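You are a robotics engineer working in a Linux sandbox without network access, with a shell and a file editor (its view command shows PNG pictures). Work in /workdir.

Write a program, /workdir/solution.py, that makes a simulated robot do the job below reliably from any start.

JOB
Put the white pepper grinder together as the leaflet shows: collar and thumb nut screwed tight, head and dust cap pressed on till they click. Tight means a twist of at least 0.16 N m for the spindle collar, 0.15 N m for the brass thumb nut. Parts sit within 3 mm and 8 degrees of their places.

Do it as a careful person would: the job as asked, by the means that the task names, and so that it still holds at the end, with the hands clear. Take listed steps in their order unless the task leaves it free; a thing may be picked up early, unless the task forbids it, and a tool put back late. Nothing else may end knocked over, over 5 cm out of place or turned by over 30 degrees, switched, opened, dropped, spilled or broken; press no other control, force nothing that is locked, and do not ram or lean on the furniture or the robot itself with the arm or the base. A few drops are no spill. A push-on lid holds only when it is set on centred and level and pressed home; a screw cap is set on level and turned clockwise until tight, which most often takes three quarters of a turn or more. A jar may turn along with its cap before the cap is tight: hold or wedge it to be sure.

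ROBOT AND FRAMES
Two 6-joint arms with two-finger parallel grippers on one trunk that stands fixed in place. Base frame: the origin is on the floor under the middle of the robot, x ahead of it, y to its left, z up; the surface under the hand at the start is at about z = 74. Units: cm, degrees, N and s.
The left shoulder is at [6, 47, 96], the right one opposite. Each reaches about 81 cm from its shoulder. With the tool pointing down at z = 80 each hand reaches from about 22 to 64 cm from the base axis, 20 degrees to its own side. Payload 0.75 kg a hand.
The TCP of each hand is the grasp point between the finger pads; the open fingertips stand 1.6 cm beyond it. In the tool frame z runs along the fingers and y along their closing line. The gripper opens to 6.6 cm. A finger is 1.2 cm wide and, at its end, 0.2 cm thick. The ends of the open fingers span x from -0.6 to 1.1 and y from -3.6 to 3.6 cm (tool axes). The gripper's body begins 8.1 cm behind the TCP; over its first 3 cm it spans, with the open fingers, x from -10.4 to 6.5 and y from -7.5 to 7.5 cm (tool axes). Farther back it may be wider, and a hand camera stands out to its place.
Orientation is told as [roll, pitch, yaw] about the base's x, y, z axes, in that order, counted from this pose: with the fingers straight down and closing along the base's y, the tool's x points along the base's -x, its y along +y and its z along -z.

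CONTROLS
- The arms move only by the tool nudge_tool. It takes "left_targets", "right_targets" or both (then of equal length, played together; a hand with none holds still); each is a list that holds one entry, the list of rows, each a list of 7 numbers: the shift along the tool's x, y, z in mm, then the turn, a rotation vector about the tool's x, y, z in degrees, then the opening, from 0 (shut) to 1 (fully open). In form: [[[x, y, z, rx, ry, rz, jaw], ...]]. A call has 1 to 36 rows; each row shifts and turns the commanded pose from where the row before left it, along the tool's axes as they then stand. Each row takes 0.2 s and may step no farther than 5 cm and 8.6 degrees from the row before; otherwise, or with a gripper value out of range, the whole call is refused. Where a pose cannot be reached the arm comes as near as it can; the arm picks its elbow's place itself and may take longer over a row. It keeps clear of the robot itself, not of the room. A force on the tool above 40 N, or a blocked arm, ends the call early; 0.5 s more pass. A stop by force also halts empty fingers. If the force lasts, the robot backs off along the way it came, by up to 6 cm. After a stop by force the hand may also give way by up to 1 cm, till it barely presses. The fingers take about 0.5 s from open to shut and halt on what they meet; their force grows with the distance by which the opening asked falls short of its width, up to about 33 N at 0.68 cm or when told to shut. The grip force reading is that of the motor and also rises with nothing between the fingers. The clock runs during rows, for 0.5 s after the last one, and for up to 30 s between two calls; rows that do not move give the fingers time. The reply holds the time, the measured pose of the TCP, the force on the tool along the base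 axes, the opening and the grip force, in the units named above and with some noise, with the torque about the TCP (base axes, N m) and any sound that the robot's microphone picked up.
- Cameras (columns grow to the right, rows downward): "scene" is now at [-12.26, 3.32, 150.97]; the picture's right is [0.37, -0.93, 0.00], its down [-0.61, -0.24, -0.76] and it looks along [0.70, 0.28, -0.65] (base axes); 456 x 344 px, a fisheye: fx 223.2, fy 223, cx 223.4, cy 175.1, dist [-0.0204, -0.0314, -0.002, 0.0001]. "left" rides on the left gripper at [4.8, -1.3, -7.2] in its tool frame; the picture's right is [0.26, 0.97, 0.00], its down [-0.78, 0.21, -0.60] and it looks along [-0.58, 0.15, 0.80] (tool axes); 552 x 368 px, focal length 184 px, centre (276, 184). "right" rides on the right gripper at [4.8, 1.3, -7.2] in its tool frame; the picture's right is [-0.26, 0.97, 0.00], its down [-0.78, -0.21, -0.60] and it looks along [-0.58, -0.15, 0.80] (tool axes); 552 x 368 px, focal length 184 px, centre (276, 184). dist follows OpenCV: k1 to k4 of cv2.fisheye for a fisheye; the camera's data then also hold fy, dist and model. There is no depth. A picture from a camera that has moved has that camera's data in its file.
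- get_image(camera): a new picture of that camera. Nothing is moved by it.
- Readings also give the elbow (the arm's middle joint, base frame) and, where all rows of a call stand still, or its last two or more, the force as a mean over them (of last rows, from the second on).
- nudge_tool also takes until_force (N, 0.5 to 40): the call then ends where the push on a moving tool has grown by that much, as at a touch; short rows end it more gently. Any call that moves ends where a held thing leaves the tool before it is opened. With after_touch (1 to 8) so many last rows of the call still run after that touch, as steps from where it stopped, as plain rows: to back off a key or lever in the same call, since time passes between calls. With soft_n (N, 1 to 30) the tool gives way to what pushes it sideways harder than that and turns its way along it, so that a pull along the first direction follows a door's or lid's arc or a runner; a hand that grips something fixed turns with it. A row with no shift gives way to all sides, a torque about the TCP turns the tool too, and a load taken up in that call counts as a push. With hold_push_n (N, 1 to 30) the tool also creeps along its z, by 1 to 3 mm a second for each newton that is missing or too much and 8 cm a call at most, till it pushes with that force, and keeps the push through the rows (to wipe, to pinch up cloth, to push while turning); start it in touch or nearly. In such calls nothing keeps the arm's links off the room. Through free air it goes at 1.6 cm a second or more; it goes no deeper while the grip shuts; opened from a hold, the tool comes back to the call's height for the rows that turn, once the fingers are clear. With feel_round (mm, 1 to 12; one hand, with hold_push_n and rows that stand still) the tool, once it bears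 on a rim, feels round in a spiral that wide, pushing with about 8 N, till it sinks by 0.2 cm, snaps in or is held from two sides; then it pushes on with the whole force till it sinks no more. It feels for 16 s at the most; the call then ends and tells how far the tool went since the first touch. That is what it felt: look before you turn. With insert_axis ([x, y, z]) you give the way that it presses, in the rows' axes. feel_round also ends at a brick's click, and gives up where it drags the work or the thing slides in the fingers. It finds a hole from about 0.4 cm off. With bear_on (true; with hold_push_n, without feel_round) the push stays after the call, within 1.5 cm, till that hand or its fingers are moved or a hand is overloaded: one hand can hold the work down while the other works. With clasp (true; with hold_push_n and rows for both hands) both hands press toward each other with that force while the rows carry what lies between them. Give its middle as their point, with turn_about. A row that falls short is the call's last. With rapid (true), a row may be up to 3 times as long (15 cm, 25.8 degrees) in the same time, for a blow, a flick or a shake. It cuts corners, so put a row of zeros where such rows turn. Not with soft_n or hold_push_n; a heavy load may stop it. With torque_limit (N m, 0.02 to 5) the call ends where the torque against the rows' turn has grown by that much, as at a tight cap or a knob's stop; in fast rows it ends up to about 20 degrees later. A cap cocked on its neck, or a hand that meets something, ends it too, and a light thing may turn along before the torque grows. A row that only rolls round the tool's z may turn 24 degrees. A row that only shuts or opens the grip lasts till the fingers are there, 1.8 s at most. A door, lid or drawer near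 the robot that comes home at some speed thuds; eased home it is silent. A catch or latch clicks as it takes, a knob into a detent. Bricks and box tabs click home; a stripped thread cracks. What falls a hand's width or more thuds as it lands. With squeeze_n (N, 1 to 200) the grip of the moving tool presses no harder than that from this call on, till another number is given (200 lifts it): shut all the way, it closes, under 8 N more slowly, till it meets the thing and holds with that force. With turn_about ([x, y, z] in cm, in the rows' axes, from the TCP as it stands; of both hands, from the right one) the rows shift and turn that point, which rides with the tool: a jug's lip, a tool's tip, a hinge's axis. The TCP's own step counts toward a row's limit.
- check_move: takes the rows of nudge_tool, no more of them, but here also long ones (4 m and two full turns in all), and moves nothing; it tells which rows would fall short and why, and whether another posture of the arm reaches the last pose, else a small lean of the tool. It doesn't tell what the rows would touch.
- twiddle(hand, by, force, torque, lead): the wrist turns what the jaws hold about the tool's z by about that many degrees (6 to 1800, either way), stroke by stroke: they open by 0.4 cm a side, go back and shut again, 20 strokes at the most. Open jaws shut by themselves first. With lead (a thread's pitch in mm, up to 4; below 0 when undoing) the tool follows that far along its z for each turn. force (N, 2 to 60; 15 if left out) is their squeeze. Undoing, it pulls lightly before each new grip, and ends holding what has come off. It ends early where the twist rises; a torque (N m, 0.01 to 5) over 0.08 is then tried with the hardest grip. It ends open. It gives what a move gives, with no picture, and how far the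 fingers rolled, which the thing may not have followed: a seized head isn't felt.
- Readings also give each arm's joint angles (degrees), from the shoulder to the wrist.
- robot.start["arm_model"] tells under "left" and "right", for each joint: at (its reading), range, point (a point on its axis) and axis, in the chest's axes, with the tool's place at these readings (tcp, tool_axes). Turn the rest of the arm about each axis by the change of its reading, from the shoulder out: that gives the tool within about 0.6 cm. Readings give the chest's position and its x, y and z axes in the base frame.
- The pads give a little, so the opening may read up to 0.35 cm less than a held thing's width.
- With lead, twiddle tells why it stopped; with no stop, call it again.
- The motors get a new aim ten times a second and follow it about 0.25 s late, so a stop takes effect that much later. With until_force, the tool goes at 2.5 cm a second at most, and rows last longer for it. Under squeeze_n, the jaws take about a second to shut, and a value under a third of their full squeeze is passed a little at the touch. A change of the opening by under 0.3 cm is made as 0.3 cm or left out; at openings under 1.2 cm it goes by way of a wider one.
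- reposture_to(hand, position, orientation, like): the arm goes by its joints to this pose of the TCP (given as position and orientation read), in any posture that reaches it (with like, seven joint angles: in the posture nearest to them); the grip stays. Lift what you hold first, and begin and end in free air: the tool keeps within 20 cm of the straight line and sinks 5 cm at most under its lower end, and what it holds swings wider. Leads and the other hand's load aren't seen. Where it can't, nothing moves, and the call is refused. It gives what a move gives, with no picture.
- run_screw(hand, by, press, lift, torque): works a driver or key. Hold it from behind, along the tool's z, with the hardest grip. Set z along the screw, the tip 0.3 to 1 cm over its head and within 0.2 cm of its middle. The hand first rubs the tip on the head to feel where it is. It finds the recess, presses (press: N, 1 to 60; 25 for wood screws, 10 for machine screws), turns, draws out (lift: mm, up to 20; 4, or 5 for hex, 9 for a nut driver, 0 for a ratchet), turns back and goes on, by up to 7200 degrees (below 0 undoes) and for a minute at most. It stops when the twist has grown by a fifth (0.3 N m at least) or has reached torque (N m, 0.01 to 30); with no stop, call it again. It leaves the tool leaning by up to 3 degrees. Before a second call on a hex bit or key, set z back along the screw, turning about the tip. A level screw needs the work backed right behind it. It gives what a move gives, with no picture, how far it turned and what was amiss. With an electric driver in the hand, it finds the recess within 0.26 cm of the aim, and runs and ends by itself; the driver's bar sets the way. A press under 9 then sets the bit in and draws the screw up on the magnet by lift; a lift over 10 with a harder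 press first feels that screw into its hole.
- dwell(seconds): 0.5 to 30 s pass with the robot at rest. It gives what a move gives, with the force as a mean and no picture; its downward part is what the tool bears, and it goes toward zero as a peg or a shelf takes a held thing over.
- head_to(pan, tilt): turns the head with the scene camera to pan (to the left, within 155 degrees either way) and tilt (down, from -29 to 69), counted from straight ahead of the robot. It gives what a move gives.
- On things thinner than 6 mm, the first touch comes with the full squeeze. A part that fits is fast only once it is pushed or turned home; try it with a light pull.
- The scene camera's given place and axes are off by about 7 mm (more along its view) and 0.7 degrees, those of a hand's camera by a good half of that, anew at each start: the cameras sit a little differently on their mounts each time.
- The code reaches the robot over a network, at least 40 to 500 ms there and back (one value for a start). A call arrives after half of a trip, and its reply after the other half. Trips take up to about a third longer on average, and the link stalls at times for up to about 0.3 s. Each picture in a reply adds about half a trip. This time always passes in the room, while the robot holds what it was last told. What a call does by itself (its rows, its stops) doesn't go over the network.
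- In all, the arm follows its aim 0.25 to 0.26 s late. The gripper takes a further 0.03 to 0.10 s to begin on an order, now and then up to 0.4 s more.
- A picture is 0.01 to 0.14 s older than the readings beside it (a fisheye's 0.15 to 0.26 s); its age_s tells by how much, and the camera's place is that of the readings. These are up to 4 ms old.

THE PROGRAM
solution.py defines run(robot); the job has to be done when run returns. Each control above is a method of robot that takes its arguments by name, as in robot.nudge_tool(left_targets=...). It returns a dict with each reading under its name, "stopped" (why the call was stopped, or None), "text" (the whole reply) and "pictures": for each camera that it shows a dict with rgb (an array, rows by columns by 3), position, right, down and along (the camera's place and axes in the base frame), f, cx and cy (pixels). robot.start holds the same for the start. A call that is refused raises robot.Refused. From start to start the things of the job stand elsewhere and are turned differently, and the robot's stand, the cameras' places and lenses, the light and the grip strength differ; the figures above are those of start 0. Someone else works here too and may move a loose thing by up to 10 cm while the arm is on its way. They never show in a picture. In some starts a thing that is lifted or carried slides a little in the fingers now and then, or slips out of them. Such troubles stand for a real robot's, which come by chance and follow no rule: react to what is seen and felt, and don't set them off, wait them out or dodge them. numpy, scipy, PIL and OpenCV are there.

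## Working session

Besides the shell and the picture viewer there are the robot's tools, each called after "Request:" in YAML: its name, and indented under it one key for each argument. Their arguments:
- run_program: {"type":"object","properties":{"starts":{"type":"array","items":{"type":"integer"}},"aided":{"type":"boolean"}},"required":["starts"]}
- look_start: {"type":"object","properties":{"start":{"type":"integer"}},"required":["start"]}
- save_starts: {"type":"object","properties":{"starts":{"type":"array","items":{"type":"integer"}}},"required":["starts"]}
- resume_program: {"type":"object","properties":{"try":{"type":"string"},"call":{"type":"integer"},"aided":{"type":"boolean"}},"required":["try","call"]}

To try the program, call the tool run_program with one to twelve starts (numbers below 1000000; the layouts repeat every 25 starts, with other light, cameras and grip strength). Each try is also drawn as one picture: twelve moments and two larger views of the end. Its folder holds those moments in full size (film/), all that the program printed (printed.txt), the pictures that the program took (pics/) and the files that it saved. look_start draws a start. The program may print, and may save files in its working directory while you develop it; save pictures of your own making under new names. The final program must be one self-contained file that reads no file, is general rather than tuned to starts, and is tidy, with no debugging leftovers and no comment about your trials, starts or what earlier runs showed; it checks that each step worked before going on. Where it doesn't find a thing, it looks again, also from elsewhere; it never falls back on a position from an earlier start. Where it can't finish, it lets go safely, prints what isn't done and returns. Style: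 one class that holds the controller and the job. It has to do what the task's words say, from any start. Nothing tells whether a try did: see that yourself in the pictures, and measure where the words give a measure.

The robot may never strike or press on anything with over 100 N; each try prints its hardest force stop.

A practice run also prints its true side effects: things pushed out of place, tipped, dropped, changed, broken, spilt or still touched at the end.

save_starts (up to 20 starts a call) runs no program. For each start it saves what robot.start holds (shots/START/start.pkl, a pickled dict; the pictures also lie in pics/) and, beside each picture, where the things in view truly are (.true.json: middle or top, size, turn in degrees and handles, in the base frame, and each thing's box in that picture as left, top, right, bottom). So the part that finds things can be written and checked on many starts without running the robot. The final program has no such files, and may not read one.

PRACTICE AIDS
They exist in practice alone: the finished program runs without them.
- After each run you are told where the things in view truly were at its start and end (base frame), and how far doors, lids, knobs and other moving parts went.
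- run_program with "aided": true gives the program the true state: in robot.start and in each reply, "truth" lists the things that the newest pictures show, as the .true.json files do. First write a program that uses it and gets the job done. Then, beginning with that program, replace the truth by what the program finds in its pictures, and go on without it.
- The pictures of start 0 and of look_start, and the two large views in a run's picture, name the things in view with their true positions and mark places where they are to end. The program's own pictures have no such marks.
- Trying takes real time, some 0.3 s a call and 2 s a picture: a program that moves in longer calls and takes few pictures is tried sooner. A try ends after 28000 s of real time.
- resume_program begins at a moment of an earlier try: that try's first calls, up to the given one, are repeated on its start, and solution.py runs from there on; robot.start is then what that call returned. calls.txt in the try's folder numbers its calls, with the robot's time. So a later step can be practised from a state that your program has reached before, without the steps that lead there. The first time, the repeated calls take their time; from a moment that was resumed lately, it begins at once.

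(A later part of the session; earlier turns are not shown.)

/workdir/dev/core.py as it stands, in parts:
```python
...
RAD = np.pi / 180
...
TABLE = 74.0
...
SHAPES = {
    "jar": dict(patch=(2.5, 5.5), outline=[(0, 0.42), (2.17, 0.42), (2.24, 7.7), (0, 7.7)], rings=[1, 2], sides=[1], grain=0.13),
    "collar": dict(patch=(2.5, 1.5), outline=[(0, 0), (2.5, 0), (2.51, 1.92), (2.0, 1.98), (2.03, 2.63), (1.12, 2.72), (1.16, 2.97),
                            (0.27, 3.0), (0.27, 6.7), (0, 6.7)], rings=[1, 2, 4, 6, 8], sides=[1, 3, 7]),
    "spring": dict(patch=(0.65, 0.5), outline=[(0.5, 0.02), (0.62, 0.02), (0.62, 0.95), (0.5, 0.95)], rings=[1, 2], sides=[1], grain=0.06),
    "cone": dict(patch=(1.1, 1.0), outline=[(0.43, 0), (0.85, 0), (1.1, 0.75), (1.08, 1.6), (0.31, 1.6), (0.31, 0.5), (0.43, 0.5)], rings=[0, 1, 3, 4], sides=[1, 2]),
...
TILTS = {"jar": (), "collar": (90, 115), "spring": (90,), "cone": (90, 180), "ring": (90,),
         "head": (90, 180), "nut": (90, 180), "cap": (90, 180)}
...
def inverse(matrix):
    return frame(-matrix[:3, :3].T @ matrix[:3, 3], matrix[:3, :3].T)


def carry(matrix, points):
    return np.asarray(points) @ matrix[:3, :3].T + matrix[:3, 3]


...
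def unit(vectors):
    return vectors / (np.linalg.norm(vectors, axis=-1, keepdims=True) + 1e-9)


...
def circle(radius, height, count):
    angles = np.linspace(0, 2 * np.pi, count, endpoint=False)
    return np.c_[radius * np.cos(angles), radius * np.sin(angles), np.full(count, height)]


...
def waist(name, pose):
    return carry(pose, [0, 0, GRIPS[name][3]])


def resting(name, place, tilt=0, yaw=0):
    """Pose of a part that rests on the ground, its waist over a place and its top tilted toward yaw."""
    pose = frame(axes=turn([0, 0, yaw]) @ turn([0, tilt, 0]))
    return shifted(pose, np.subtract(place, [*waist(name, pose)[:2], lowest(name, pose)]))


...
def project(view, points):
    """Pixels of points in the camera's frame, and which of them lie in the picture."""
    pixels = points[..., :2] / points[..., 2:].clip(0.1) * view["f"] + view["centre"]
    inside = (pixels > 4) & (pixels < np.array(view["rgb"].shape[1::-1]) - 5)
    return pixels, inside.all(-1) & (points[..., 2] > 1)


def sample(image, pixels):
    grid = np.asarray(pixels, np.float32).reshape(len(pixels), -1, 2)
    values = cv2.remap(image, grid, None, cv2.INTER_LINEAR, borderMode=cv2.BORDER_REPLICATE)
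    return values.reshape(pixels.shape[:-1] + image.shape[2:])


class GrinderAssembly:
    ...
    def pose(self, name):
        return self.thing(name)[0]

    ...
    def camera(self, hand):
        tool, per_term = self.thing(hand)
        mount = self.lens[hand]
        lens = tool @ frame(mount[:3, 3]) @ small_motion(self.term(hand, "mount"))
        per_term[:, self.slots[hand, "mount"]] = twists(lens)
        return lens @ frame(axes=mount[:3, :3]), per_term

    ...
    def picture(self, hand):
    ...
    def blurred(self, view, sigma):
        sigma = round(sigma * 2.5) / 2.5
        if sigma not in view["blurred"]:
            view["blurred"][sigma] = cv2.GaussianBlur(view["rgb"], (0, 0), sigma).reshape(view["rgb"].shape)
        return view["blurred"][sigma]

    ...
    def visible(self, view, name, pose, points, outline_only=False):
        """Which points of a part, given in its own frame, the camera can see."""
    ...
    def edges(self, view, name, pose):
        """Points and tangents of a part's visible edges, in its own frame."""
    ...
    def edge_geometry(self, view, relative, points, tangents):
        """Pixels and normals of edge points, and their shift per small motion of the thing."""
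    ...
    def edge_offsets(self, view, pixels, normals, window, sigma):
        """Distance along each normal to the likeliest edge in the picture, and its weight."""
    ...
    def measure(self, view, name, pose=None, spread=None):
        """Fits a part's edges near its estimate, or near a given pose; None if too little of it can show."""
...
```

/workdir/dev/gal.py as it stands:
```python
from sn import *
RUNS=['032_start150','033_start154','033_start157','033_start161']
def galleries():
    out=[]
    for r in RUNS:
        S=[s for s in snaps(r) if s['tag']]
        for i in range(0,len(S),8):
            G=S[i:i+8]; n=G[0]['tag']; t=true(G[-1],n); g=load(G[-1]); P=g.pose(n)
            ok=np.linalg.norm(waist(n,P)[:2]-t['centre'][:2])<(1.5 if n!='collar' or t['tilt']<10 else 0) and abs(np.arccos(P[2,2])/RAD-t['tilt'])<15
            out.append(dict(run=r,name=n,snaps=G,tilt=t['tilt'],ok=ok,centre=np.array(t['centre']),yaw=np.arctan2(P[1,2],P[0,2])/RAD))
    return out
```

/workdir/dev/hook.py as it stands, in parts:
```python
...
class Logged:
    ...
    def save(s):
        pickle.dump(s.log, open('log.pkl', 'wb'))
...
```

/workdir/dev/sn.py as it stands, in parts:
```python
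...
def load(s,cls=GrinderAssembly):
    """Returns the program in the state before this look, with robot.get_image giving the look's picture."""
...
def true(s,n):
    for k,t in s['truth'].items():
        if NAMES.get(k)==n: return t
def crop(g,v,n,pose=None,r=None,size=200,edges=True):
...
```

View /tmp/m.png

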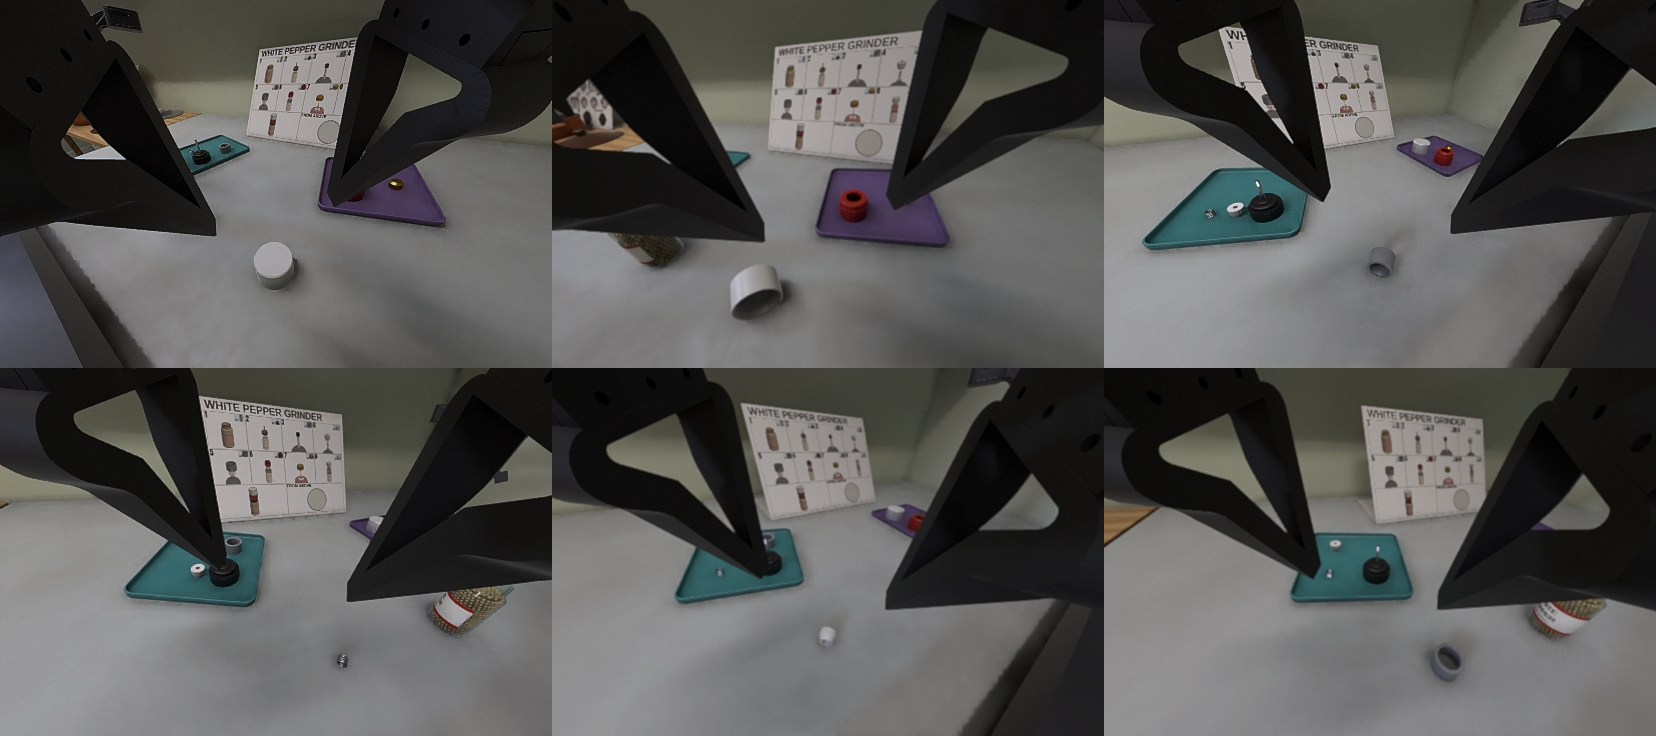

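View /workdir/start0/pics/000_scene.png

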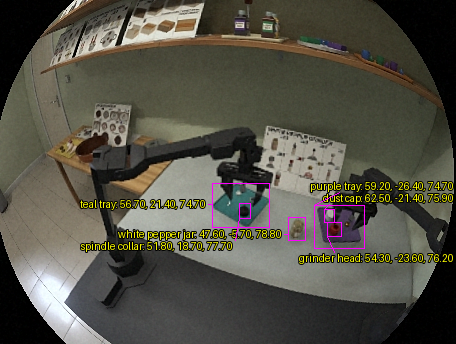

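```bash
cd /workdir; cat > /tmp/c.py <<'E'
from gal import *
part=int(sys.argv[1]); Gs=galleries()[part::2]; rng=np.random.default_rng(part); out=[]
def guesses(n):
    return [(0,0)]+[(t,y) for t in TILTS[n] for y in ([0] if t==180 else range(0,180 if n in('ring','spring') else 360,30))]
def feats(g,v,n,pose):
    X,T=g.edges(v,n,pose)
    if len(X)<5: return np.zeros((0,5))
    rel=inverse(g.camera(v['hand'])[0])@pose; px,nm,_=g.edge_geometry(v,rel,X,T)
    sg=max(.8,SHAPES[n].get('grain',0)*v['f']/np.linalg.norm(rel[:3,3]))
    d,w=g.edge_offsets(v,px,nm,2,sg); im=g.blurred(v,0.8); tg=np.c_[nm[:,1],-nm[:,0]]; p=px+nm*np.clip(d,-1,1)[:,None]
    c=lambda a:np.linalg.norm(sample(im,p+a)-sample(im,p-a),axis=1)
    return np.c_[d,w,c(nm),c(tg),np.full(len(d),sg)]
for G in Gs:
    n=G['name']; g=load(G['snaps'][-1]); P=g.pose(n)
    if not G['ok']: print('skip',G['run'],n,G['tilt']); continue
    place=np.r_[waist(n,P)[:2]+rng.normal(size=2)*.3,TABLE]; off=rng.uniform(-15,15)
    H=[[t,y+(off if 0<t<180 else 0),place] for t,y in guesses(n)]; rec=[]; t0=time.process_time()
    for k in (0,1,2,3,4,5):
        s=G['snaps'][k]; g=load(s); v=g.picture(s['hand']); g.lost.add(n); row=[]
        for h in H:
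            sl=.2+.2*SHAPES[n]['patch'][0]
            f=g.measure(v,n,resting(n,h[2],h[0],h[1]),[.08,sl,sl,12,3,0] if 0<h[0]<180 else [sl,sl,.05,.5,.5,0])
            if f:
                p=f['pose']; row.append(dict(tilt=h[0],yaw=np.arctan2(p[1,2],p[0,2])/RAD,q=f['quality'],F=feats(g,v,n,p),pose=p))
            else: row.append(None)
        rec.append(row)
    out.append(dict(name=n,run=G['run'],tilt=G['tilt'],yaw=G['yaw'],rec=rec)); print(G['run'],n,G['tilt'],len(H),'%.0f s'%(time.process_time()-t0),flush=True)
pickle.dump(out,open('/tmp/mv%d.pkl'%part,'wb'))
E
export PYTHONPATH=$PYTHONPATH:/workdir/dev OMP_NUM_THREADS=1 OPENBLAS_NUM_THREADS=1; python /tmp/c.py 0 > /tmp/c0.txt 2>&1 & sleep 2; python /tmp/c.py 1 > /tmp/c1.txt 2>&1; wait; cat /tmp/c0.txt /tmp/c1.txt | tr '\n' ';'
```

```text
032_start150 nut 0 14 10 s;032_start150 nut 180 14 10 s;032_start150 cone 0 14 9 s;032_start150 cone 180 14 9 s;032_start150 cap 0 14 17 s;032_start150 cap 180 14 17 s;032_start150 ring 0 7 6 s;skip 032_start150 ring 146;032_start150 head 0 14 19 s;032_start150 head 180 14 19 s;skip 032_start150 spring 90;skip 032_start150 collar 90;033_start154 cone 90 14 9 s;033_start154 cone 73 14 10 s;033_start154 ring 90 7 7 s;033_start154 ring 90 7 8 s;033_start154 cap 90 14 17 s;033_start154 cap 90 14 16 s;033_start154 head 90 14 17 s;033_start154 head 90 14 18 s;033_start154 spring 90 7 3 s;skip 033_start154 collar 116;033_start157 cone 90 14 9 s;033_start157 cone 90 14 9 s;033_start157 ring 90 7 6 s;033_start157 ring 90 7 6 s;033_start157 cap 0 14 16 s;033_start157 head 0 14 14 s;skip 033_start157 spring 0;033_start161 ring 0 7 7 s;033_start161 ring 180 7 7 s;033_start161 nut 0 14 10 s;033_start161 nut 180 14 10 s;033_start161 cap 0 14 17 s;033_start161 cap 180 14 18 s;033_start161 head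 0 14 22 s;033_start161 head 180 14 20 s;033_start161 spring 0 7 4 s;033_start161 collar 0 25 33 s;032_start150 nut 90 14 10 s;032_start150 nut 90 14 11 s;032_start150 cone 90 14 9 s;032_start150 cone 180 14 9 s;032_start150 cap 90 14 16 s;032_start150 cap 90 14 17 s;032_start150 ring 90 7 6 s;skip 032_start150 ring 0;032_start150 head 90 14 19 s;032_start150 head 90 14 20 s;032_start150 collar 4 25 35 s;033_start154 cone 0 14 10 s;033_start154 cone 180 14 10 s;033_start154 ring 0 7 7 s;033_start154 ring 176 7 7 s;033_start154 cap 0 14 17 s;033_start154 cap 180 14 15 s;033_start154 head 0 14 22 s;033_start154 head 180 14 21 s;033_start154 spring 0 7 4 s;033_start154 collar 0 25 35 s;033_start157 cone 0 14 10 s;033_start157 cone 180 14 10 s;033_start157 ring 0 7 8 s;033_start157 ring 180 7 7 s;033_start157 nut 0 14 11 s;skip 033_start157 cap 180;skip 033_start157 head 123;skip 033_start157 collar 116;033_start161 ring 90 7 7 s;033_start161 ring 90 7 7 s;033_start161 nut 90 14 10 s;033_start161 nut 90 14 11 s;033_start161 cap 90 14 17 s;033_start161 cap 90 14 15 s;033_start161 head 90 14 20 s;033_start161 head 90 14 20 s;033_start161 spring 90 7 3 s;skip 033_start161 collar 115;
```

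```bash
cd /workdir; cat > /tmp/b.py <<'E'
import pickle,numpy as np
O=sorted(sum([pickle.load(open('/tmp/mv%d.pkl'%i,'rb')) for i in (0,1)],[]),key=lambda r:(r['name'],r['tilt']))
def right(r,tilt,yaw):
    t=r['tilt']; t=0 if t<30 or (t>150 and r['name']=='ring') else 180 if t>150 else 115 if t>105 else 90
    if tilt!=t: return False
    if t%180==0 or r['name']=='collar': return True
    m=180 if r['name'] in('ring','spring') else 360
    return abs((yaw-r['yaw']+m/2)%m-m/2)<25
sat=lambda c,k=8:c/(c+k)
S={'w-.3':lambda F:(F[:,1]-.3).sum(),
   'ori':lambda F:(sat(F[:,2])-sat(F[:,3])).sum(),
   'ori-.1':lambda F:(sat(F[:,2])-sat(F[:,3])-.1).sum(),
   'ori-.2':lambda F:(sat(F[:,2])-sat(F[:,3])-.2).sum(),
   'cos2-.2':lambda F:((F[:,2]**2-F[:,3]**2)/(F[:,2]**2+F[:,3]**2+25)-.2).sum(),
   'cos2-.35':lambda F:((F[:,2]**2-F[:,3]**2)/(F[:,2]**2+F[:,3]**2+25)-.35).sum(),
   'w*cos2':lambda F:(F[:,1]*(F[:,2]**2-F[:,3]**2)/(F[:,2]**2+F[:,3]**2+1)-.25).sum(),
   }
for label,fn in S.items():
    print(label); bad=0
    for n in sorted({r['name'] for r in O}):
        row=''; ms=[]
        for r in O:
            if r['name']!=n: continue
            E=np.array([[fn(x['F']) if x else 0 for x in v] for v in r['rec']]); ok=np.array([[bool(x) and right(r,x['tilt'],x['yaw']) for x in v] for v in r['rec']])
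            ch=lambda k,j:'.' if ok[k,j] else {0:'U',90:'L',115:'S',180:'D'}[(r['rec'][k][j] or dict(tilt=0))['tilt']]
            one=''.join(ch(k,E[k].argmax()) for k in range(6)); tot=E[:3].sum(0); good=ok[:3].sum(0)>=2
            m=(tot[good].max()-tot[~good].max())/max(tot.max(),1) if good.any() else -9; ms.append('%d:%.2f'%(r['tilt'],m)); bad+=6-one.count('.')
            if one!='......': row+=' %d:%s'%(r['tilt'],one)
        print('  ',n,row,'| margins',*sorted(ms,key=lambda s:float(s.split(':')[1]))[:4])
    print('  bad',bad)
E
python /tmp/b.py
```

```text
w-.3
   cap  0:...D.D 0:...D.D 90:...LL. 90:..L... 90:...LL. 90:.LL... 90:...LL. 90:.LL... 180:.U..U. | margins 90:-0.08 90:0.03 90:0.06 0:0.24
   collar  | margins 4:1.10 0:1.17 0:1.20
   cone  73:.L...L 90:...L.. 90:...L.. 90:...L.. 90:.....L | margins 90:0.50 73:0.54 90:0.57 180:0.57
   head  | margins 90:0.49 90:0.52 90:0.58 90:0.87
   nut  | margins 90:0.40 0:0.46 90:0.50 90:0.59
   ring  90:L...L. | margins 0:1.14 0:1.16 0:1.17 90:1.17
   spring  0:LLLL.L 0:LL..LL 90:L..... 90:.....U | margins 0:-0.81 0:0.23 90:0.47 90:0.53
  bad 36
ori
   cap  0:DDDDDD 0:DDDDDD 0:DDDDDD 0:DDDDDD 90:...LL. 90:L.L..L 90:...LL. 90:LLL..L 90:...LL. 90:LLL..L | margins 0:-0.42 0:-0.42 0:-0.40 0:-0.39
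   collar  | margins 4:0.60 0:0.68 0:0.69
   cone  73:..L... 90:....LL 90:...L.. | margins 73:0.16 90:0.19 90:0.20 90:0.24
   head  0:DDDDDD 90:.L.... | margins 0:-0.19 90:0.11 0:0.19 0:0.23
   nut  90:.U.L.. 90:.U.... 90:.U.LL. 90:.U...L | margins 90:-0.03 180:0.13 180:0.14 90:0.15
   ring  | margins 90:0.37 90:0.44 180:0.49 90:0.51
   spring  0:L.L.L. 0:....L. 90:.LU.L. 90:.L..LU | margins 90:-0.02 90:0.07 0:0.20 0:0.37
  bad 70
ori-.1
   cap  0:DDDDDD 0:DDDDDD 0:DDDDDD 0:DDDDDD 90:...LL. 90:L.L..L 90:...LL. 90:LLL..L 90:...LL. 90:LLL..L | margins 0:-0.38 0:-0.38 0:-0.36 90:-0.36
   collar  | margins 4:0.73 0:0.82 0:0.83
   cone  73:.LL... 90:....LL 90:...L.. | margins 73:0.27 90:0.27 90:0.27 90:0.34
   head  0:.DDDDD | margins 0:-0.17 90:0.25 0:0.28 0:0.32
   nut  90:.U.L.. 90:.U.... 90:.U.LL. 90:.U.... | margins 90:0.03 180:0.21 180:0.21 0:0.28
   ring  | margins 90:0.57 90:0.65 180:0.67 90:0.68
   spring  0:L..... 90:.LU.L. 90:.UU.LU | margins 90:-0.11 90:0.00 0:0.41 0:0.61
  bad 66
ori-.2
   cap  0:DDDDDD 0:DDDDDD 0:DDDDDD 0:DDDDDD 90:...LL. 90:L.L..L 90:...LL. 90:LLL..L 90:...LL. 90:LLL..L | margins 90:-0.37 90:-0.34 0:-0.32 0:-0.30
   collar  | margins 4:0.99 0:1.04 0:1.09
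   cone  73:.LU... 90:....LL 90:...L.. | margins 73:0.33 90:0.41 90:0.44 90:0.56
   head  0:.DDDDD | margins 0:-0.13 0:0.43 0:0.48 90:0.52
   nut  90:.U.... 90:.U.... 90:.U..U. 90:.U.... | margins 90:0.32 180:0.33 180:0.35 0:0.37
   ring  | margins 90:1.00 180:1.00 0:1.03 90:1.06
   spring  90:.LU.LU 90:.UU.LU | margins 90:-0.83 90:-0.55 0:1.30 0:1.33
  bad 64
cos2-.2
   cap  0:DDDDDD 0:DDDDDD 0:DDDDDD 0:DDDDDD 90:...LL. 90:L.L..L 90:...LL. 90:LLL..L 90:...LL. 90:LLL..L | margins 0:-0.39 0:-0.39 0:-0.37 90:-0.36
   collar  | margins 4:0.66 0:0.78 0:0.78
   cone  73:.L.... 90:..L..L 90:....LL 90:.L.... 90:...LLL 180:L..... | margins 90:0.19 90:0.19 90:0.21 73:0.26
   head  0:DDDDDD 90:.L.... | margins 0:-0.17 90:0.16 0:0.25 0:0.28
   nut  90:.U.LU. 90:.UL..L 90:.U.LU. 90:.UL..L | margins 90:-0.04 90:0.03 180:0.13 90:0.15
   ring  | margins 90:0.47 180:0.47 0:0.59 180:0.59
   spring  0:.....L 90:.LU.U. 90:.L..LU | margins 90:-0.03 90:0.19 0:0.26 0:0.35
  bad 77
cos2-.35
   cap  0:DDDDDD 0:DDDDDD 0:DDDDDD 0:DDDDDD 90:...LL. 90:L.L..L 90:...LL. 90:LLL..L 90:...LL. 90:LLL..L | margins 90:-0.36 0:-0.34 0:-0.33 90:-0.33
   collar  | margins 4:0.82 0:0.92 0:0.95
   cone  73:.L.... 90:..L..L 90:....LL 90:.L.... 90:...LLL 180:L..... | margins 90:0.26 90:0.28 90:0.30 180:0.33
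   head  0:.DDDDD | margins 0:-0.14 90:0.32 0:0.36 0:0.40
   nut  90:.U.LU. 90:.UL... 90:.U.UU. 90:.UU..L | margins 90:0.01 90:0.10 90:0.18 90:0.20
   ring  | margins 180:0.68 0:0.75 90:0.77 180:0.78
   spring  90:.LU.U. 90:.UU.LU | margins 90:-0.17 90:0.26 0:0.43 0:0.56
  bad 74
w*cos2
   cap  0:...D.D 0:...D.D 0:.....D 90:...LL. 90:..L... 90:...LL. 90:.LL... 90:...LL. 90:.LL... | margins 90:-0.10 90:-0.01 90:0.03 0:0.18
   collar  | margins 0:1.16 4:1.20 0:1.24
   cone  73:.L...L 90:...L.. 90:...L.. 90:...L.L | margins 90:0.53 180:0.70 90:0.71 90:0.75
   head  | margins 90:0.44 90:0.47 90:0.60 180:0.85
   nut  | margins 0:0.44 90:0.64 180:0.64 0:0.66
   ring  90:L...L. | margins 0:1.15 0:1.18 176:1.23 180:1.23
   spring  0:L.L.L. 90:....U. 90:....LU | margins 0:-1.64 90:0.61 0:1.06 90:1.13
  bad 30
```

```bash
cd /workdir; cat > /tmp/a.py <<'E'
from gal import *
O=sum([pickle.load(open('/tmp/mv%d.pkl'%i,'rb')) for i in (0,1)],[]); Gs=galleries(); ims=[]
exec(open('/tmp/b.py').read().split('sat=')[0].split('\n',2)[2])
fn=lambda F:(F[:,1]-.3).sum()
for n,run,tilt in (('cap','150',90),('cap','154',90),('spring','154',0),('spring','161',0),('spring','154',90),('spring','161',90)):
    r=[r for r in O if r['name']==n and r['run'].endswith(run) and r['tilt']==tilt][0]; G=[G for G in Gs if G['name']==n and G['run']==r['run'] and G['yaw']==r['yaw']][0]
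    for k in (0,1,2):
        s=G['snaps'][k]; g=load(s); v=g.picture(s['hand']); g.lost.add(n); R=[x for x in r['rec'][k] if x]
        for ok in (None,True,False):
            c=[x for x in R if right(r,x['tilt'],x['yaw'])==(ok is not False)]; x=max(c or R,key=lambda x:fn(x['F']))
            im=crop(g,v,n,x['pose'],size=180,edges=ok is not None,r=1.2 if n=='spring' else None)
            if ok is not None: cv2.putText(im,'%s %d %.0f/%d'%('ok' if ok else 'no',x['tilt'],fn(x['F']),len(x['F'])),(2,12),0,.45,(0,255,0),1)
            ims.append(im)
save(ims,9)
E
PYTHONPATH=$PYTHONPATH:/workdir/dev python /tmp/a.py
```

```text
(no output)
```

View /tmp/m.png

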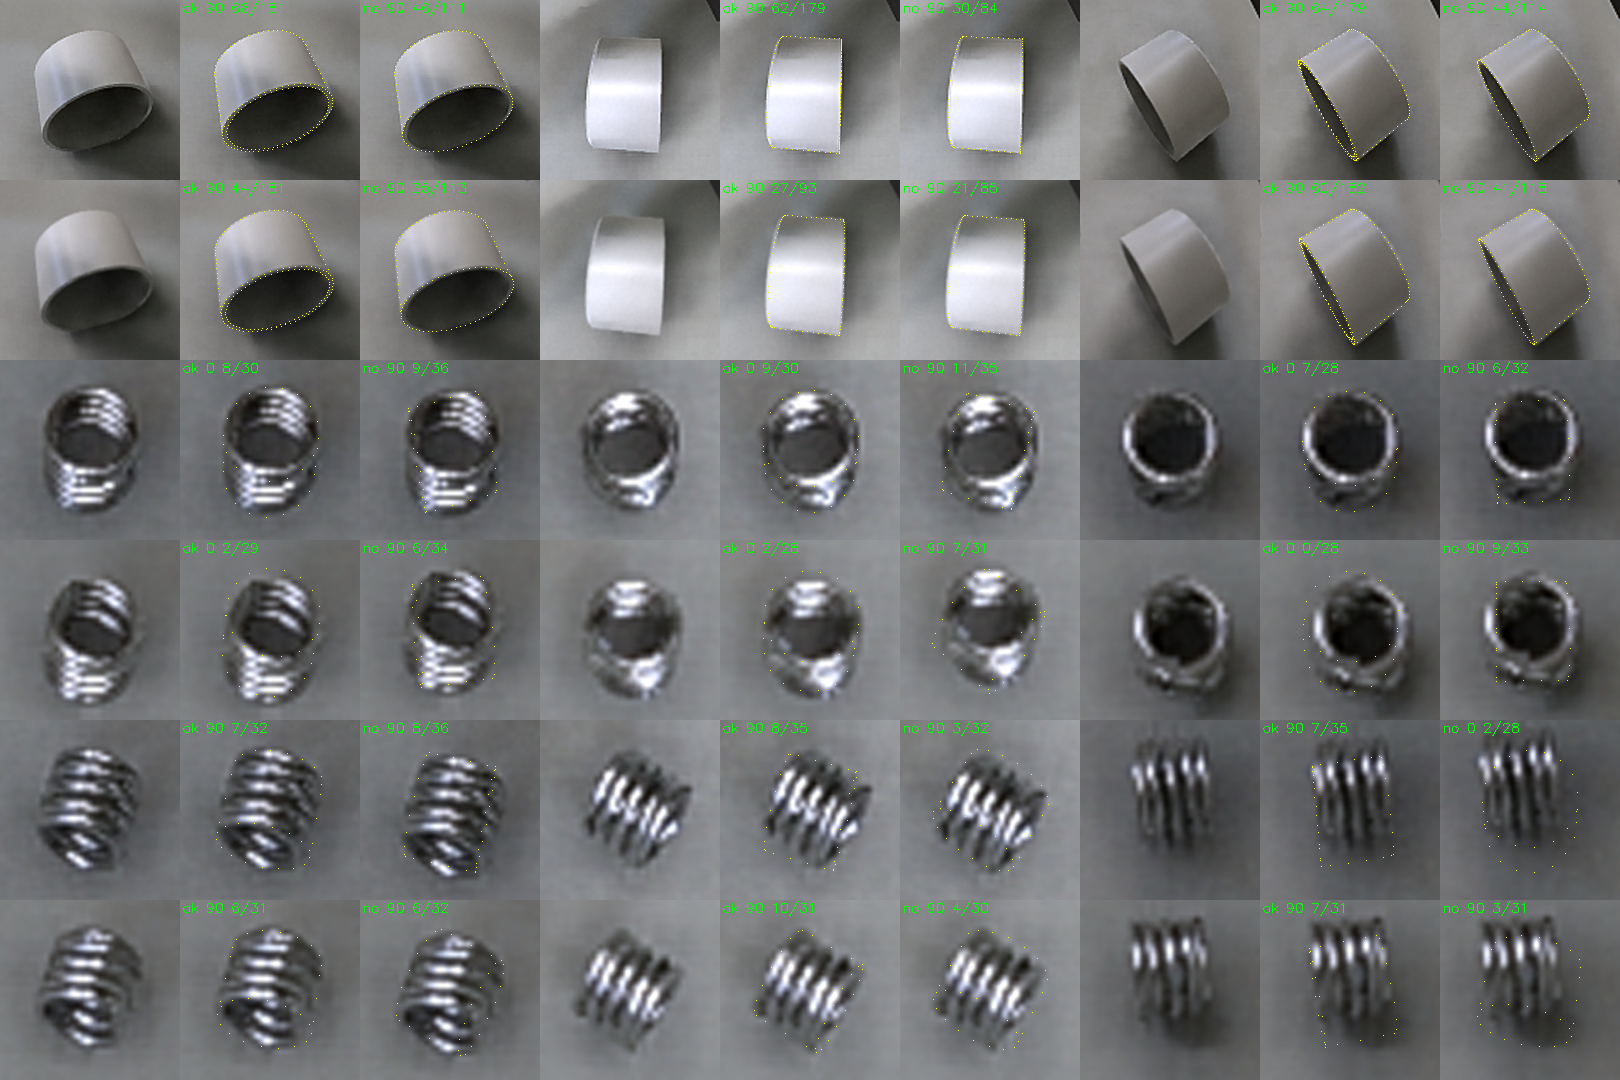

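```bash
cd /workdir; cat > /tmp/a.py <<'E'
from gal import *
O=sum([pickle.load(open('/tmp/mv%d.pkl'%i,'rb')) for i in (0,1)],[]); Gs=galleries()
exec(open('/tmp/b.py').read().split('sat=')[0].split('\n',2)[2])
M={'cap':[0],'spring':[0,3],'ring':[0,3],'head':[0,5],'nut':[0],'cone':[0,4],'collar':[]}
for r in O:
    n=r['name']; G=[G for G in Gs if G['name']==n and G['run']==r['run'] and G['yaw']==r['yaw']][0]
    for k in range(6):
        s=G['snaps'][k]; g=load(s); v=g.picture(s['hand']); g.lost.add(n); cam=g.camera(v['hand'])[0]
        for x in r['rec'][k]:
            if not x: continue
            p=x['pose']; X=np.vstack([np.zeros((0,3))]+[circle(.55*SHAPES[n]['outline'][i][0],SHAPES[n]['outline'][i][1],12) for i in M[n]])
            x['face']=abs(unit(cam[:3,3]-p[:3,3])@p[:3,2]); x['b']=np.zeros(0)
            if len(X):
                X=X[g.visible(v,n,p,X)]
                if len(X): x['b']=sample(g.blurred(v,.8),project(v,carry(inverse(cam)@p,X))[0]).max(1)
        if n in('cap','spring'):
            R=[x for x in r['rec'][k] if x]; fn=lambda x:(x['F'][:,1]-.3).sum()
            c=[x for x in R if right(r,x['tilt'],x['yaw'])]; w=[x for x in R if not right(r,x['tilt'],x['yaw'])]
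            if c and k<3: print(n,r['tilt'],k,*['%s t%d f%.2f n%d b%.0f |'%(l,x['tilt'],x['face'],len(x['b']),x['b'].mean() if len(x['b']) else 0) for l,x in(('ok',max(c,key=fn)),('no',max(w,key=fn)))])
pickle.dump(O,open('/tmp/mv.pkl','wb'))
E
PYTHONPATH=$PYTHONPATH:/workdir/dev python /tmp/a.py
```

```text
cap 0 0 ok t0 f0.89 n0 b0 | no t180 f0.83 n12 b136 |
cap 0 1 ok t0 f0.93 n0 b0 | no t180 f0.90 n12 b163 |
cap 0 2 ok t0 f0.90 n0 b0 | no t180 f0.89 n12 b136 |
cap 180 0 ok t180 f0.82 n12 b63 | no t0 f0.87 n0 b0 |
cap 180 1 ok t180 f0.90 n12 b81 | no t0 f0.91 n0 b0 |
cap 180 2 ok t180 f0.90 n12 b54 | no t0 f0.93 n0 b0 |
cap 90 0 ok t90 f0.39 n12 b31 | no t90 f0.56 n0 b0 |
cap 90 1 ok t90 f0.05 n0 b0 | no t90 f0.17 n0 b0 |
cap 90 2 ok t90 f0.09 n12 b47 | no t90 f0.28 n0 b0 |
cap 90 0 ok t90 f0.56 n0 b0 | no t90 f0.40 n12 b61 |
cap 90 1 ok t90 f0.13 n0 b0 | no t90 f0.09 n0 b0 |
cap 90 2 ok t90 f0.31 n0 b0 | no t90 f0.12 n12 b88 |
spring 90 0 ok t90 f0.42 n12 b70 | no t90 f0.03 n12 b53 |
spring 90 1 ok t90 f0.04 n12 b106 | no t90 f0.38 n12 b74 |
spring 90 2 ok t90 f0.07 n12 b70 | no t0 f0.94 n20 b45 |
cap 0 0 ok t0 f0.86 n0 b0 | no t180 f0.82 n12 b138 |
cap 0 1 ok t0 f0.93 n0 b0 | no t180 f0.89 n12 b169 |
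cap 0 2 ok t0 f0.90 n0 b0 | no t180 f0.86 n12 b140 |
cap 0 0 ok t0 f0.89 n0 b0 | no t180 f0.84 n12 b141 |
cap 0 1 ok t0 f0.93 n0 b0 | no t180 f0.90 n12 b167 |
cap 0 2 ok t0 f0.91 n0 b0 | no t180 f0.89 n12 b140 |
cap 180 0 ok t180 f0.83 n12 b61 | no t0 f0.90 n0 b0 |
cap 180 1 ok t180 f0.90 n12 b83 | no t0 f0.93 n0 b0 |
cap 180 2 ok t180 f0.89 n12 b51 | no t0 f0.93 n0 b0 |
spring 0 0 ok t0 f0.86 n17 b65 | no t90 f0.13 n12 b78 |
spring 0 1 ok t0 f0.92 n19 b78 | no t90 f0.23 n12 b151 |
spring 0 2 ok t0 f0.91 n19 b28 | no t90 f0.07 n12 b81 |
cap 90 0 ok t90 f0.42 n12 b30 | no t90 f0.57 n0 b0 |
cap 90 1 ok t90 f0.00 n12 b140 | no t90 f0.18 n0 b0 |
cap 90 2 ok t90 f0.12 n12 b42 | no t90 f0.30 n0 b0 |
cap 90 0 ok t90 f0.58 n0 b0 | no t90 f0.43 n12 b63 |
cap 90 1 ok t90 f0.17 n0 b0 | no t90 f0.02 n0 b0 |
cap 90 2 ok t90 f0.33 n0 b0 | no t90 f0.15 n12 b88 |
cap 0 0 ok t0 f0.89 n0 b0 | no t180 f0.83 n12 b134 |
cap 0 1 ok t0 f0.94 n0 b0 | no t180 f0.91 n12 b159 |
cap 0 2 ok t0 f0.92 n0 b0 | no t180 f0.88 n12 b137 |
cap 180 0 ok t180 f0.82 n12 b65 | no t0 f0.89 n0 b0 |
cap 180 1 ok t180 f0.90 n12 b80 | no t0 f0.94 n0 b0 |
cap 180 2 ok t180 f0.91 n12 b55 | no t0 f0.94 n0 b0 |
spring 0 0 ok t0 f0.89 n17 b68 | no t90 f0.11 n12 b75 |
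spring 0 1 ok t0 f0.94 n20 b69 | no t90 f0.09 n12 b99 |
spring 0 2 ok t0 f0.93 n20 b28 | no t90 f0.05 n12 b75 |
cap 90 0 ok t90 f0.43 n12 b36 | no t90 f0.57 n0 b0 |
cap 90 1 ok t90 f0.00 n12 b126 | no t90 f0.20 n0 b0 |
cap 90 2 ok t90 f0.12 n12 b43 | no t90 f0.30 n0 b0 |
cap 90 0 ok t90 f0.58 n0 b0 | no t90 f0.42 n12 b67 |
cap 90 1 ok t90 f0.18 n0 b0 | no t90 f0.03 n0 b0 |
cap 90 2 ok t90 f0.32 n0 b0 | no t90 f0.13 n12 b86 |
spring 90 0 ok t90 f0.48 n12 b77 | no t90 f0.21 n12 b67 |
spring 90 1 ok t90 f0.20 n12 b97 | no t90 f0.43 n12 b76 |
spring 90 2 ok t90 f0.11 n12 b67 | no t90 f0.37 n12 b48 |
```

```bash
cd /workdir; cat > /tmp/a.py <<'E'
from gal import *
O=pickle.load(open('/tmp/mv.pkl','rb')); Gs=galleries()
exec(open('/tmp/b.py').read().split('sat=')[0].split('\n',2)[2])
print(true(Gs[0]['snaps'][0],'spring'))
SHAPES['spring']=dict(SHAPES['spring'],outline=[(.46,.05),(.6,.05),(.6,.28),(.6,.5),(.6,.72),(.6,.92),(.46,.92)],rings=[0,1,2,3,4,5,6],sides=[])
for r in O:
    n=r['name']; G=[G for G in Gs if G['name']==n and G['run']==r['run'] and G['yaw']==r['yaw']][0]
    if n!='spring': continue
    for k in range(6):
        s=G['snaps'][k]; g=load(s); v=g.picture(s['hand']); g.lost.add(n); cam=g.camera(v['hand'])[0]
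        I=g.blurred(v,.4).mean(2); gx,gy=cv2.Sobel(I,-1,1,0)/8,cv2.Sobel(I,-1,0,1)/8
        J=cv2.GaussianBlur(np.dstack([gx*gx-gy*gy,2*gx*gy,gx*gx+gy*gy]),(0,0),1.0); row=[]
        for x in r['rec'][k]:
            if not x: continue
            X,T=g.edges(v,n,x['pose']); px,nm,_=g.edge_geometry(v,inverse(cam)@x['pose'],X,T); j=sample(J,px)
            c=(j[:,0]*(nm[:,0]**2-nm[:,1]**2)+j[:,1]*2*nm[:,0]*nm[:,1])/(j[:,2]+10)
            row.append('%s%s %.2f/%d'%('*' if right(r,x['tilt'],x['yaw']) else ' ',x['tilt'],c.mean(),len(c)))
        print(r['tilt'],k,*row,sep=' |')
E
PYTHONPATH=$PYTHONPATH:/workdir/dev python /tmp/a.py
```

```text
{'name': 'coil spring', 'centre': [54.1, 26.9, 74.9], 'size': [1.3, 1.3, 1.0], 'yaw': 74.0, 'tilt': 0, 'foot_top_z': [74.4, 75.4]}
90 |0 | 0 0.19/55 |*90 0.34/59 | 90 -0.07/50 | 90 -0.17/42 | 90 -0.14/39 | 90 0.18/63 |*90 0.40/60
90 |1 | 0 0.09/57 |*90 0.12/45 | 90 0.02/44 | 90 0.04/58 | 90 0.05/57 |*90 0.19/56 |*90 0.19/50
90 |2 | 0 0.19/54 |*90 0.16/47 | 90 -0.10/50 | 90 -0.22/55 | 90 -0.13/48 |*90 0.40/40 |*90 0.41/40
90 |3 | 0 0.21/44 | 90 0.04/46 | 90 -0.18/30 | 90 -0.23/30 | 90 -0.23/36 |*90 0.19/47 |*90 0.28/44
90 |4 | 0 0.27/45 | 90 0.13/52 | 90 0.02/48 | 90 0.01/48 | 90 -0.09/30 |*90 0.05/36 |*90 0.07/38
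90 |5 | 0 0.24/46 |*90 0.24/43 | 90 0.01/42 | 90 0.02/33 | 90 -0.10/30 |*90 0.19/48 |*90 0.26/49
0 |0 |*0 0.44/56 | 90 0.16/57 | 90 0.09/35 | 90 0.13/45 | 90 0.10/56 | 90 0.17/56 | 90 0.13/58
0 |1 |*0 0.26/53 | 90 -0.03/42 | 90 0.08/57 | 90 0.14/56 | 90 0.08/56 | 90 0.04/53 | 90 -0.02/40
0 |2 |*0 0.55/52 | 90 0.12/56 | 90 0.09/54 | 90 0.03/54 | 90 0.02/40 | 90 0.01/35 | 90 0.14/56
0 |3 |*0 0.70/47 | 90 -0.10/36 | 90 -0.10/32 | 90 -0.03/36 | 90 0.10/46 | 90 0.11/50 | 90 0.02/40
0 |4 |*0 0.63/46 | 90 0.06/49 | 90 0.10/40 | 90 0.01/30 | 90 0.03/37 | 90 -0.02/38 | 90 0.04/49
0 |5 |*0 0.28/48 | 90 0.12/43 | 90 0.12/34 | 90 0.14/40 | 90 0.13/46 | 90 0.17/49 | 90 0.13/48
0 |0 |*0 0.44/59 | 90 0.10/65 | 90 0.10/39 | 90 0.11/44 | 90 0.08/58 | 90 0.20/61 | 90 0.23/61
0 |1 |*0 0.43/55 | 90 0.03/58 | 90 0.12/60 | 90 0.12/62 | 90 0.14/61 | 90 0.09/59 | 90 0.07/47
0 |2 |*0 0.68/55 | 90 0.09/52 | 90 0.07/57 | 90 -0.00/48 | 90 0.01/49 | 90 0.01/40 | 90 0.09/48
0 |3 |*0 0.71/45 | 90 -0.07/36 | 90 -0.10/30 | 90 0.11/37 | 90 0.16/41 | 90 0.08/43 | 90 -0.08/38
0 |4 |*0 0.63/46 | 90 0.17/51 | 90 0.09/38 | 90 0.09/36 | 90 0.05/32 | 90 -0.03/42 | 90 -0.04/43
0 |5 |*0 0.41/47 | 90 0.09/44 | 90 -0.05/30 | 90 0.01/35 | 90 0.03/43 | 90 0.17/49 | 90 0.16/49
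90 |0 | 0 0.19/54 | 90 -0.03/51 | 90 -0.10/46 | 90 -0.19/44 | 90 -0.03/52 |*90 0.32/59 |*90 0.39/56
90 |1 | 0 0.17/53 | 90 0.11/35 | 90 0.10/55 | 90 0.07/55 | 90 0.09/53 |*90 0.18/53 |*90 0.18/49
90 |2 | 0 0.23/54 |*90 0.18/43 | 90 -0.03/51 | 90 -0.01/55 | 90 0.08/41 |*90 0.31/41 |*90 0.32/41
90 |3 | 0 0.28/46 | 90 -0.09/39 | 90 -0.15/38 | 90 -0.06/37 | 90 0.02/40 |*90 0.28/44 |*90 0.28/43
90 |4 | 0 0.20/46 | 90 0.14/51 | 90 0.24/49 | 90 0.21/46 | 90 0.10/33 |*90 -0.10/38 |*90 -0.07/44
90 |5 | 0 0.27/47 | 90 0.10/42 | 90 -0.01/30 | 90 -0.01/30 | 90 0.05/48 |*90 0.21/49 |*90 0.19/49
```

```bash
cd /workdir; cat > /tmp/a.py <<'E'
from gal import *
O=pickle.load(open('/tmp/mv.pkl','rb')); Gs=galleries()
SHAPES['spring']=dict(SHAPES['spring'],outline=[(.46,.05),(.6,.05),(.6,.28),(.6,.5),(.6,.72),(.6,.92),(.46,.92)],rings=[0,1,2,3,4,5,6],sides=[])
for r in O:
    n=r['name']; G=[G for G in Gs if G['name']==n and G['run']==r['run'] and G['yaw']==r['yaw']][0]
    for k in range(6):
        s=G['snaps'][k]; g=load(s); v=g.picture(s['hand']); g.lost.add(n); cam=g.camera(v['hand'])[0]
        I=g.blurred(v,.4); gx,gy=cv2.Sobel(I,-1,1,0)/8,cv2.Sobel(I,-1,0,1)/8
        J=cv2.GaussianBlur(np.dstack([(gx*gx-gy*gy).mean(2),(2*gx*gy).mean(2),(gx*gx+gy*gy).mean(2)]),(0,0),1.0); row=[]
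        for x in r['rec'][k]:
            if not x: continue
            X,T=g.edges(v,n,x['pose']); px,nm,_=g.edge_geometry(v,inverse(cam)@x['pose'],X,T); j=sample(J,px)
            x['J']=np.c_[j[:,0]*(nm[:,0]**2-nm[:,1]**2)+j[:,1]*2*nm[:,0]*nm[:,1],j[:,2]]
            d=np.linalg.norm(px[:,None]-px,axis=2); x['dup']=1/np.exp(-(d/2.)**2).sum(1)
pickle.dump(O,open('/tmp/mv.pkl','wb'))
E
PYTHONPATH=$PYTHONPATH:/workdir/dev python /tmp/a.py
cat > /tmp/b.py <<'E'
import pickle,numpy as np
O=sorted(pickle.load(open('/tmp/mv.pkl','rb')),key=lambda r:(r['name'],r['tilt']))
def right(r,tilt,yaw):
    t=r['tilt']; t=0 if t<30 or (t>150 and r['name']=='ring') else 180 if t>150 else 115 if t>105 else 90
    if tilt!=t: return False
    if t%180==0 or r['name']=='collar': return True
    m=180 if r['name'] in('ring','spring') else 360
    return abs((yaw-r['yaw']+m/2)%m-m/2)<25
coh=lambda x,c=10:x['J'][:,0]/(x['J'][:,1]+c)
S={'w-.3':lambda x:(x['F'][:,1]-.3).sum(),
   'mean':lambda x:coh(x).mean(),
   'sum-.3':lambda x:(coh(x)-.3).sum(),
   'sum-.4':lambda x:(coh(x)-.4).sum(),
   'dup-.3':lambda x:((coh(x)-.3)*x['dup']).sum(),
   'q*mean':lambda x:coh(x).mean()*x['q'],
   'ev*mean':lambda x:coh(x).mean()*x['q']*len(x['F'])**.4,
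   'ev*mean.7':lambda x:coh(x).mean()*x['q']*len(x['F'])**.7,
   }
if __name__=='__main__':
  for label,fn in S.items():
    print(label); bad=0
    for n in sorted({r['name'] for r in O}):
        row=''; ms=[]
        for r in O:
            if r['name']!=n: continue
            E=np.array([[fn(x) if x else 0 for x in v] for v in r['rec']]); ok=np.array([[bool(x) and right(r,x['tilt'],x['yaw']) for x in v] for v in r['rec']])
            ch=lambda k,j:'.' if ok[k,j] else {0:'U',90:'L',115:'S',180:'D'}[(r['rec'][k][j] or dict(tilt=0))['tilt']]
            one=''.join(ch(k,E[k].argmax()) for k in range(6)); tot=E[:3].sum(0); good=ok[:3].sum(0)>=2
            m=(tot[good].max()-tot[~good].max())/max(tot.max(),.1) if good.any() else -9; ms.append('%d:%.2f'%(r['tilt'],m)); bad+=6-one.count('.')
            if one!='......': row+=' %d:%s'%(r['tilt'],one)
        print('  ',n,row,'| margins',*sorted(ms,key=lambda s:float(s.split(':')[1]))[:4])
    print('  bad',bad)
E
python /tmp/b.py
```

```text
w-.3
   cap  0:...D.D 0:...D.D 90:...LL. 90:..L... 90:...LL. 90:.LL... 90:...LL. 90:.LL... 180:.U..U. | margins 90:-0.08 90:0.03 90:0.06 0:0.24
   collar  | margins 4:1.10 0:1.17 0:1.20
   cone  73:.L...L 90:...L.. 90:...L.. 90:...L.. 90:.....L | margins 90:0.50 73:0.54 90:0.57 180:0.57
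   head  | margins 90:0.49 90:0.52 90:0.58 90:0.87
   nut  | margins 90:0.40 0:0.46 90:0.50 90:0.59
   ring  90:L...L. | margins 0:1.14 0:1.16 0:1.17 90:1.17
   spring  0:LLLL.L 0:LL..LL 90:L..... 90:.....U | margins 0:-0.81 0:0.23 90:0.47 90:0.53
  bad 36
mean
   cap  90:..L... 90:....L. 90:.L..L. 90:...L.. 90:.L..L. 180:.UUUUU 180:UUUUUU 180:.UU.UU | margins 180:-0.06 180:-0.04 180:-0.04 90:-0.01
   collar  4:.....S | margins 0:0.51 4:0.51 0:0.56
   cone  73:.L...L 90:..L..L 90:....LL 90:.L.... 90:.....L | margins 73:0.16 90:0.16 180:0.16 90:0.17
   head  | margins 0:0.09 0:0.21 90:0.22 0:0.24
   nut  90:.U.UU. 90:.UU.UD 90:.U.UU. 90:.UU..U | margins 90:-0.20 90:-0.17 90:-0.11 90:-0.03
   ring  | margins 180:0.35 0:0.37 0:0.40 180:0.42
   spring  90:....U. 90:....LU | margins 90:0.33 90:0.53 0:0.74 0:0.76
  bad 47
sum-.3
   cap  0:DDDDDD 0:DDDDDD 0:DDDDDD 0:DDDDDD 90:...LL. 90:L.L..L 90:...LL. 90:LLL..L 90:...LL. 90:LLL..L | margins 0:-0.35 0:-0.35 90:-0.34 0:-0.33
   collar  | margins 4:0.95 0:0.96 0:1.01
   cone  73:.L...L 90:..L..L 90:.....L 90:.L.... 90:.....L | margins 90:0.30 90:0.35 73:0.38 90:0.38
   head  0:.DDDDD | margins 0:-0.11 90:0.23 0:0.24 0:0.30
   nut  90:.U.UU. 90:.UU..U 90:.U.UU. 90:.UU..U 180:.U.... 180:UUU..U | margins 90:-0.57 90:-0.45 90:-0.18 180:-0.03
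   ring  | margins 0:0.74 180:0.77 0:0.82 0:0.84
   spring  90:....U. 90:....LU | margins 0:1.68 0:2.64 90:5.66 90:163.38
  bad 73
sum-.4
   cap  0:DDDDDD 0:DDDDDD 0:DDDDDD 0:DDDDDD 90:...LL. 90:L.L..L 90:...LL. 90:LLL..L 90:...LL. 90:LLL..L | margins 90:-0.34 90:-0.31 0:-0.29 0:-0.28
   collar  | margins 0:1.18 4:1.21 0:1.26
   cone  73:.L...L 90:..L..L 90:.....L 90:.L.... 90:.....L | margins 90:0.44 90:0.50 180:0.51 180:0.52
   head  0:.DDDD. | margins 0:-0.06 0:0.34 0:0.41 90:0.41
   nut  90:.U.UU. 90:.UU..D 90:.U.UU. 90:.UU..U 180:.U.... | margins 90:-1.20 90:-0.77 90:-0.49 90:-0.07
   ring  | margins 0:1.04 0:1.09 0:1.10 180:1.13
   spring  90:....U. 90:.L..LU | margins 0:3.09 0:17.94 90:178.38 90:305.62
  bad 69
dup-.3
   cap  0:DDDDDD 0:DDDDDD 0:DDDDDD 0:DDDDDD 90:...LL. 90:L.L..L 90:...LL. 90:LLL..L 90:...LL. 90:LLL..L | margins 0:-0.23 0:-0.23 0:-0.19 0:-0.18
   collar  | margins 4:0.93 0:0.95 0:0.97
   cone  90:.L.... | margins 90:0.34 90:0.40 90:0.41 90:0.42
   head  0:.DDDDD | margins 0:-0.09 0:0.27 0:0.33 0:0.38
   nut  90:.U.UU. 90:.UU..D 90:.U.UU. 90:.UU..D | margins 90:-0.62 90:-0.55 90:-0.29 90:-0.19
   ring  | margins 0:0.78 180:0.78 180:0.79 0:0.82
   spring  90:....U. 90:...ULU | margins 0:1.82 0:2.44 90:3.50 90:22.76
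  bad 63
q*mean
   cap  90:L.L.LL 90:...LL. 90:L.L.LL 90:.L.LL. 90:L.LLLL 90:...LL. 180:..U.UU 180:.UUUUU 180:.UU.UU | margins 180:-0.21 180:-0.13 90:0.00 90:0.01
   collar  | margins 4:0.76 0:0.80 0:0.82
   cone  73:.L...L 90:.....L 90:.....L | margins 73:0.21 90:0.39 90:0.47 180:0.50
   head  | margins 90:0.52 90:0.53 0:0.55 90:0.59
   nut  90:.U.... | margins 90:0.27 90:0.33 0:0.36 90:0.37
   ring  | margins 90:0.71 180:0.74 0:0.76 0:0.77
   spring  90:....U. 90:....LU | margins 90:0.59 90:0.62 0:0.69 0:0.78
  bad 40
ev*mean
   cap  90:...LL. 90:...LL. 90:.LL... 90:...LL. 90:.LL... 180:....U. 180:.U.U.U 180:.U...U | margins 90:0.01 90:0.05 180:0.06 90:0.07
   collar  | margins 4:0.79 0:0.83 0:0.85
   cone  73:.L...L 90:.....L 90:.....L | margins 73:0.22 90:0.39 90:0.46 180:0.49
   head  | margins 90:0.49 0:0.50 90:0.50 90:0.60
   nut  90:.U.... | margins 90:0.32 90:0.34 0:0.38 90:0.38
   ring  90:....L. | margins 90:0.70 180:0.76 0:0.78 180:0.79
   spring  90:....U. 90:....LU | margins 90:0.60 90:0.64 0:0.67 0:0.77
  bad 25
ev*mean.7
   cap  0:...D.D 0:.....D 0:...D.D 90:...LL. 90:..L... 90:...LL. 90:.LL... 90:...LL. 90:.LL... | margins 90:-0.10 90:-0.05 90:-0.02 0:0.12
   collar  | margins 4:0.81 0:0.85 0:0.86
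   cone  73:.L...L 90:.....L 90:.....L | margins 73:0.22 90:0.39 90:0.46 180:0.48
   head  | margins 90:0.45 0:0.46 90:0.48 90:0.59
   nut  90:.U.... | margins 90:0.33 90:0.34 90:0.37 180:0.39
   ring  90:....L. | margins 90:0.70 180:0.78 0:0.80 0:0.80
   spring  90:....U. 90:....LU | margins 90:0.62 0:0.66 90:0.66 0:0.76
  bad 25
```

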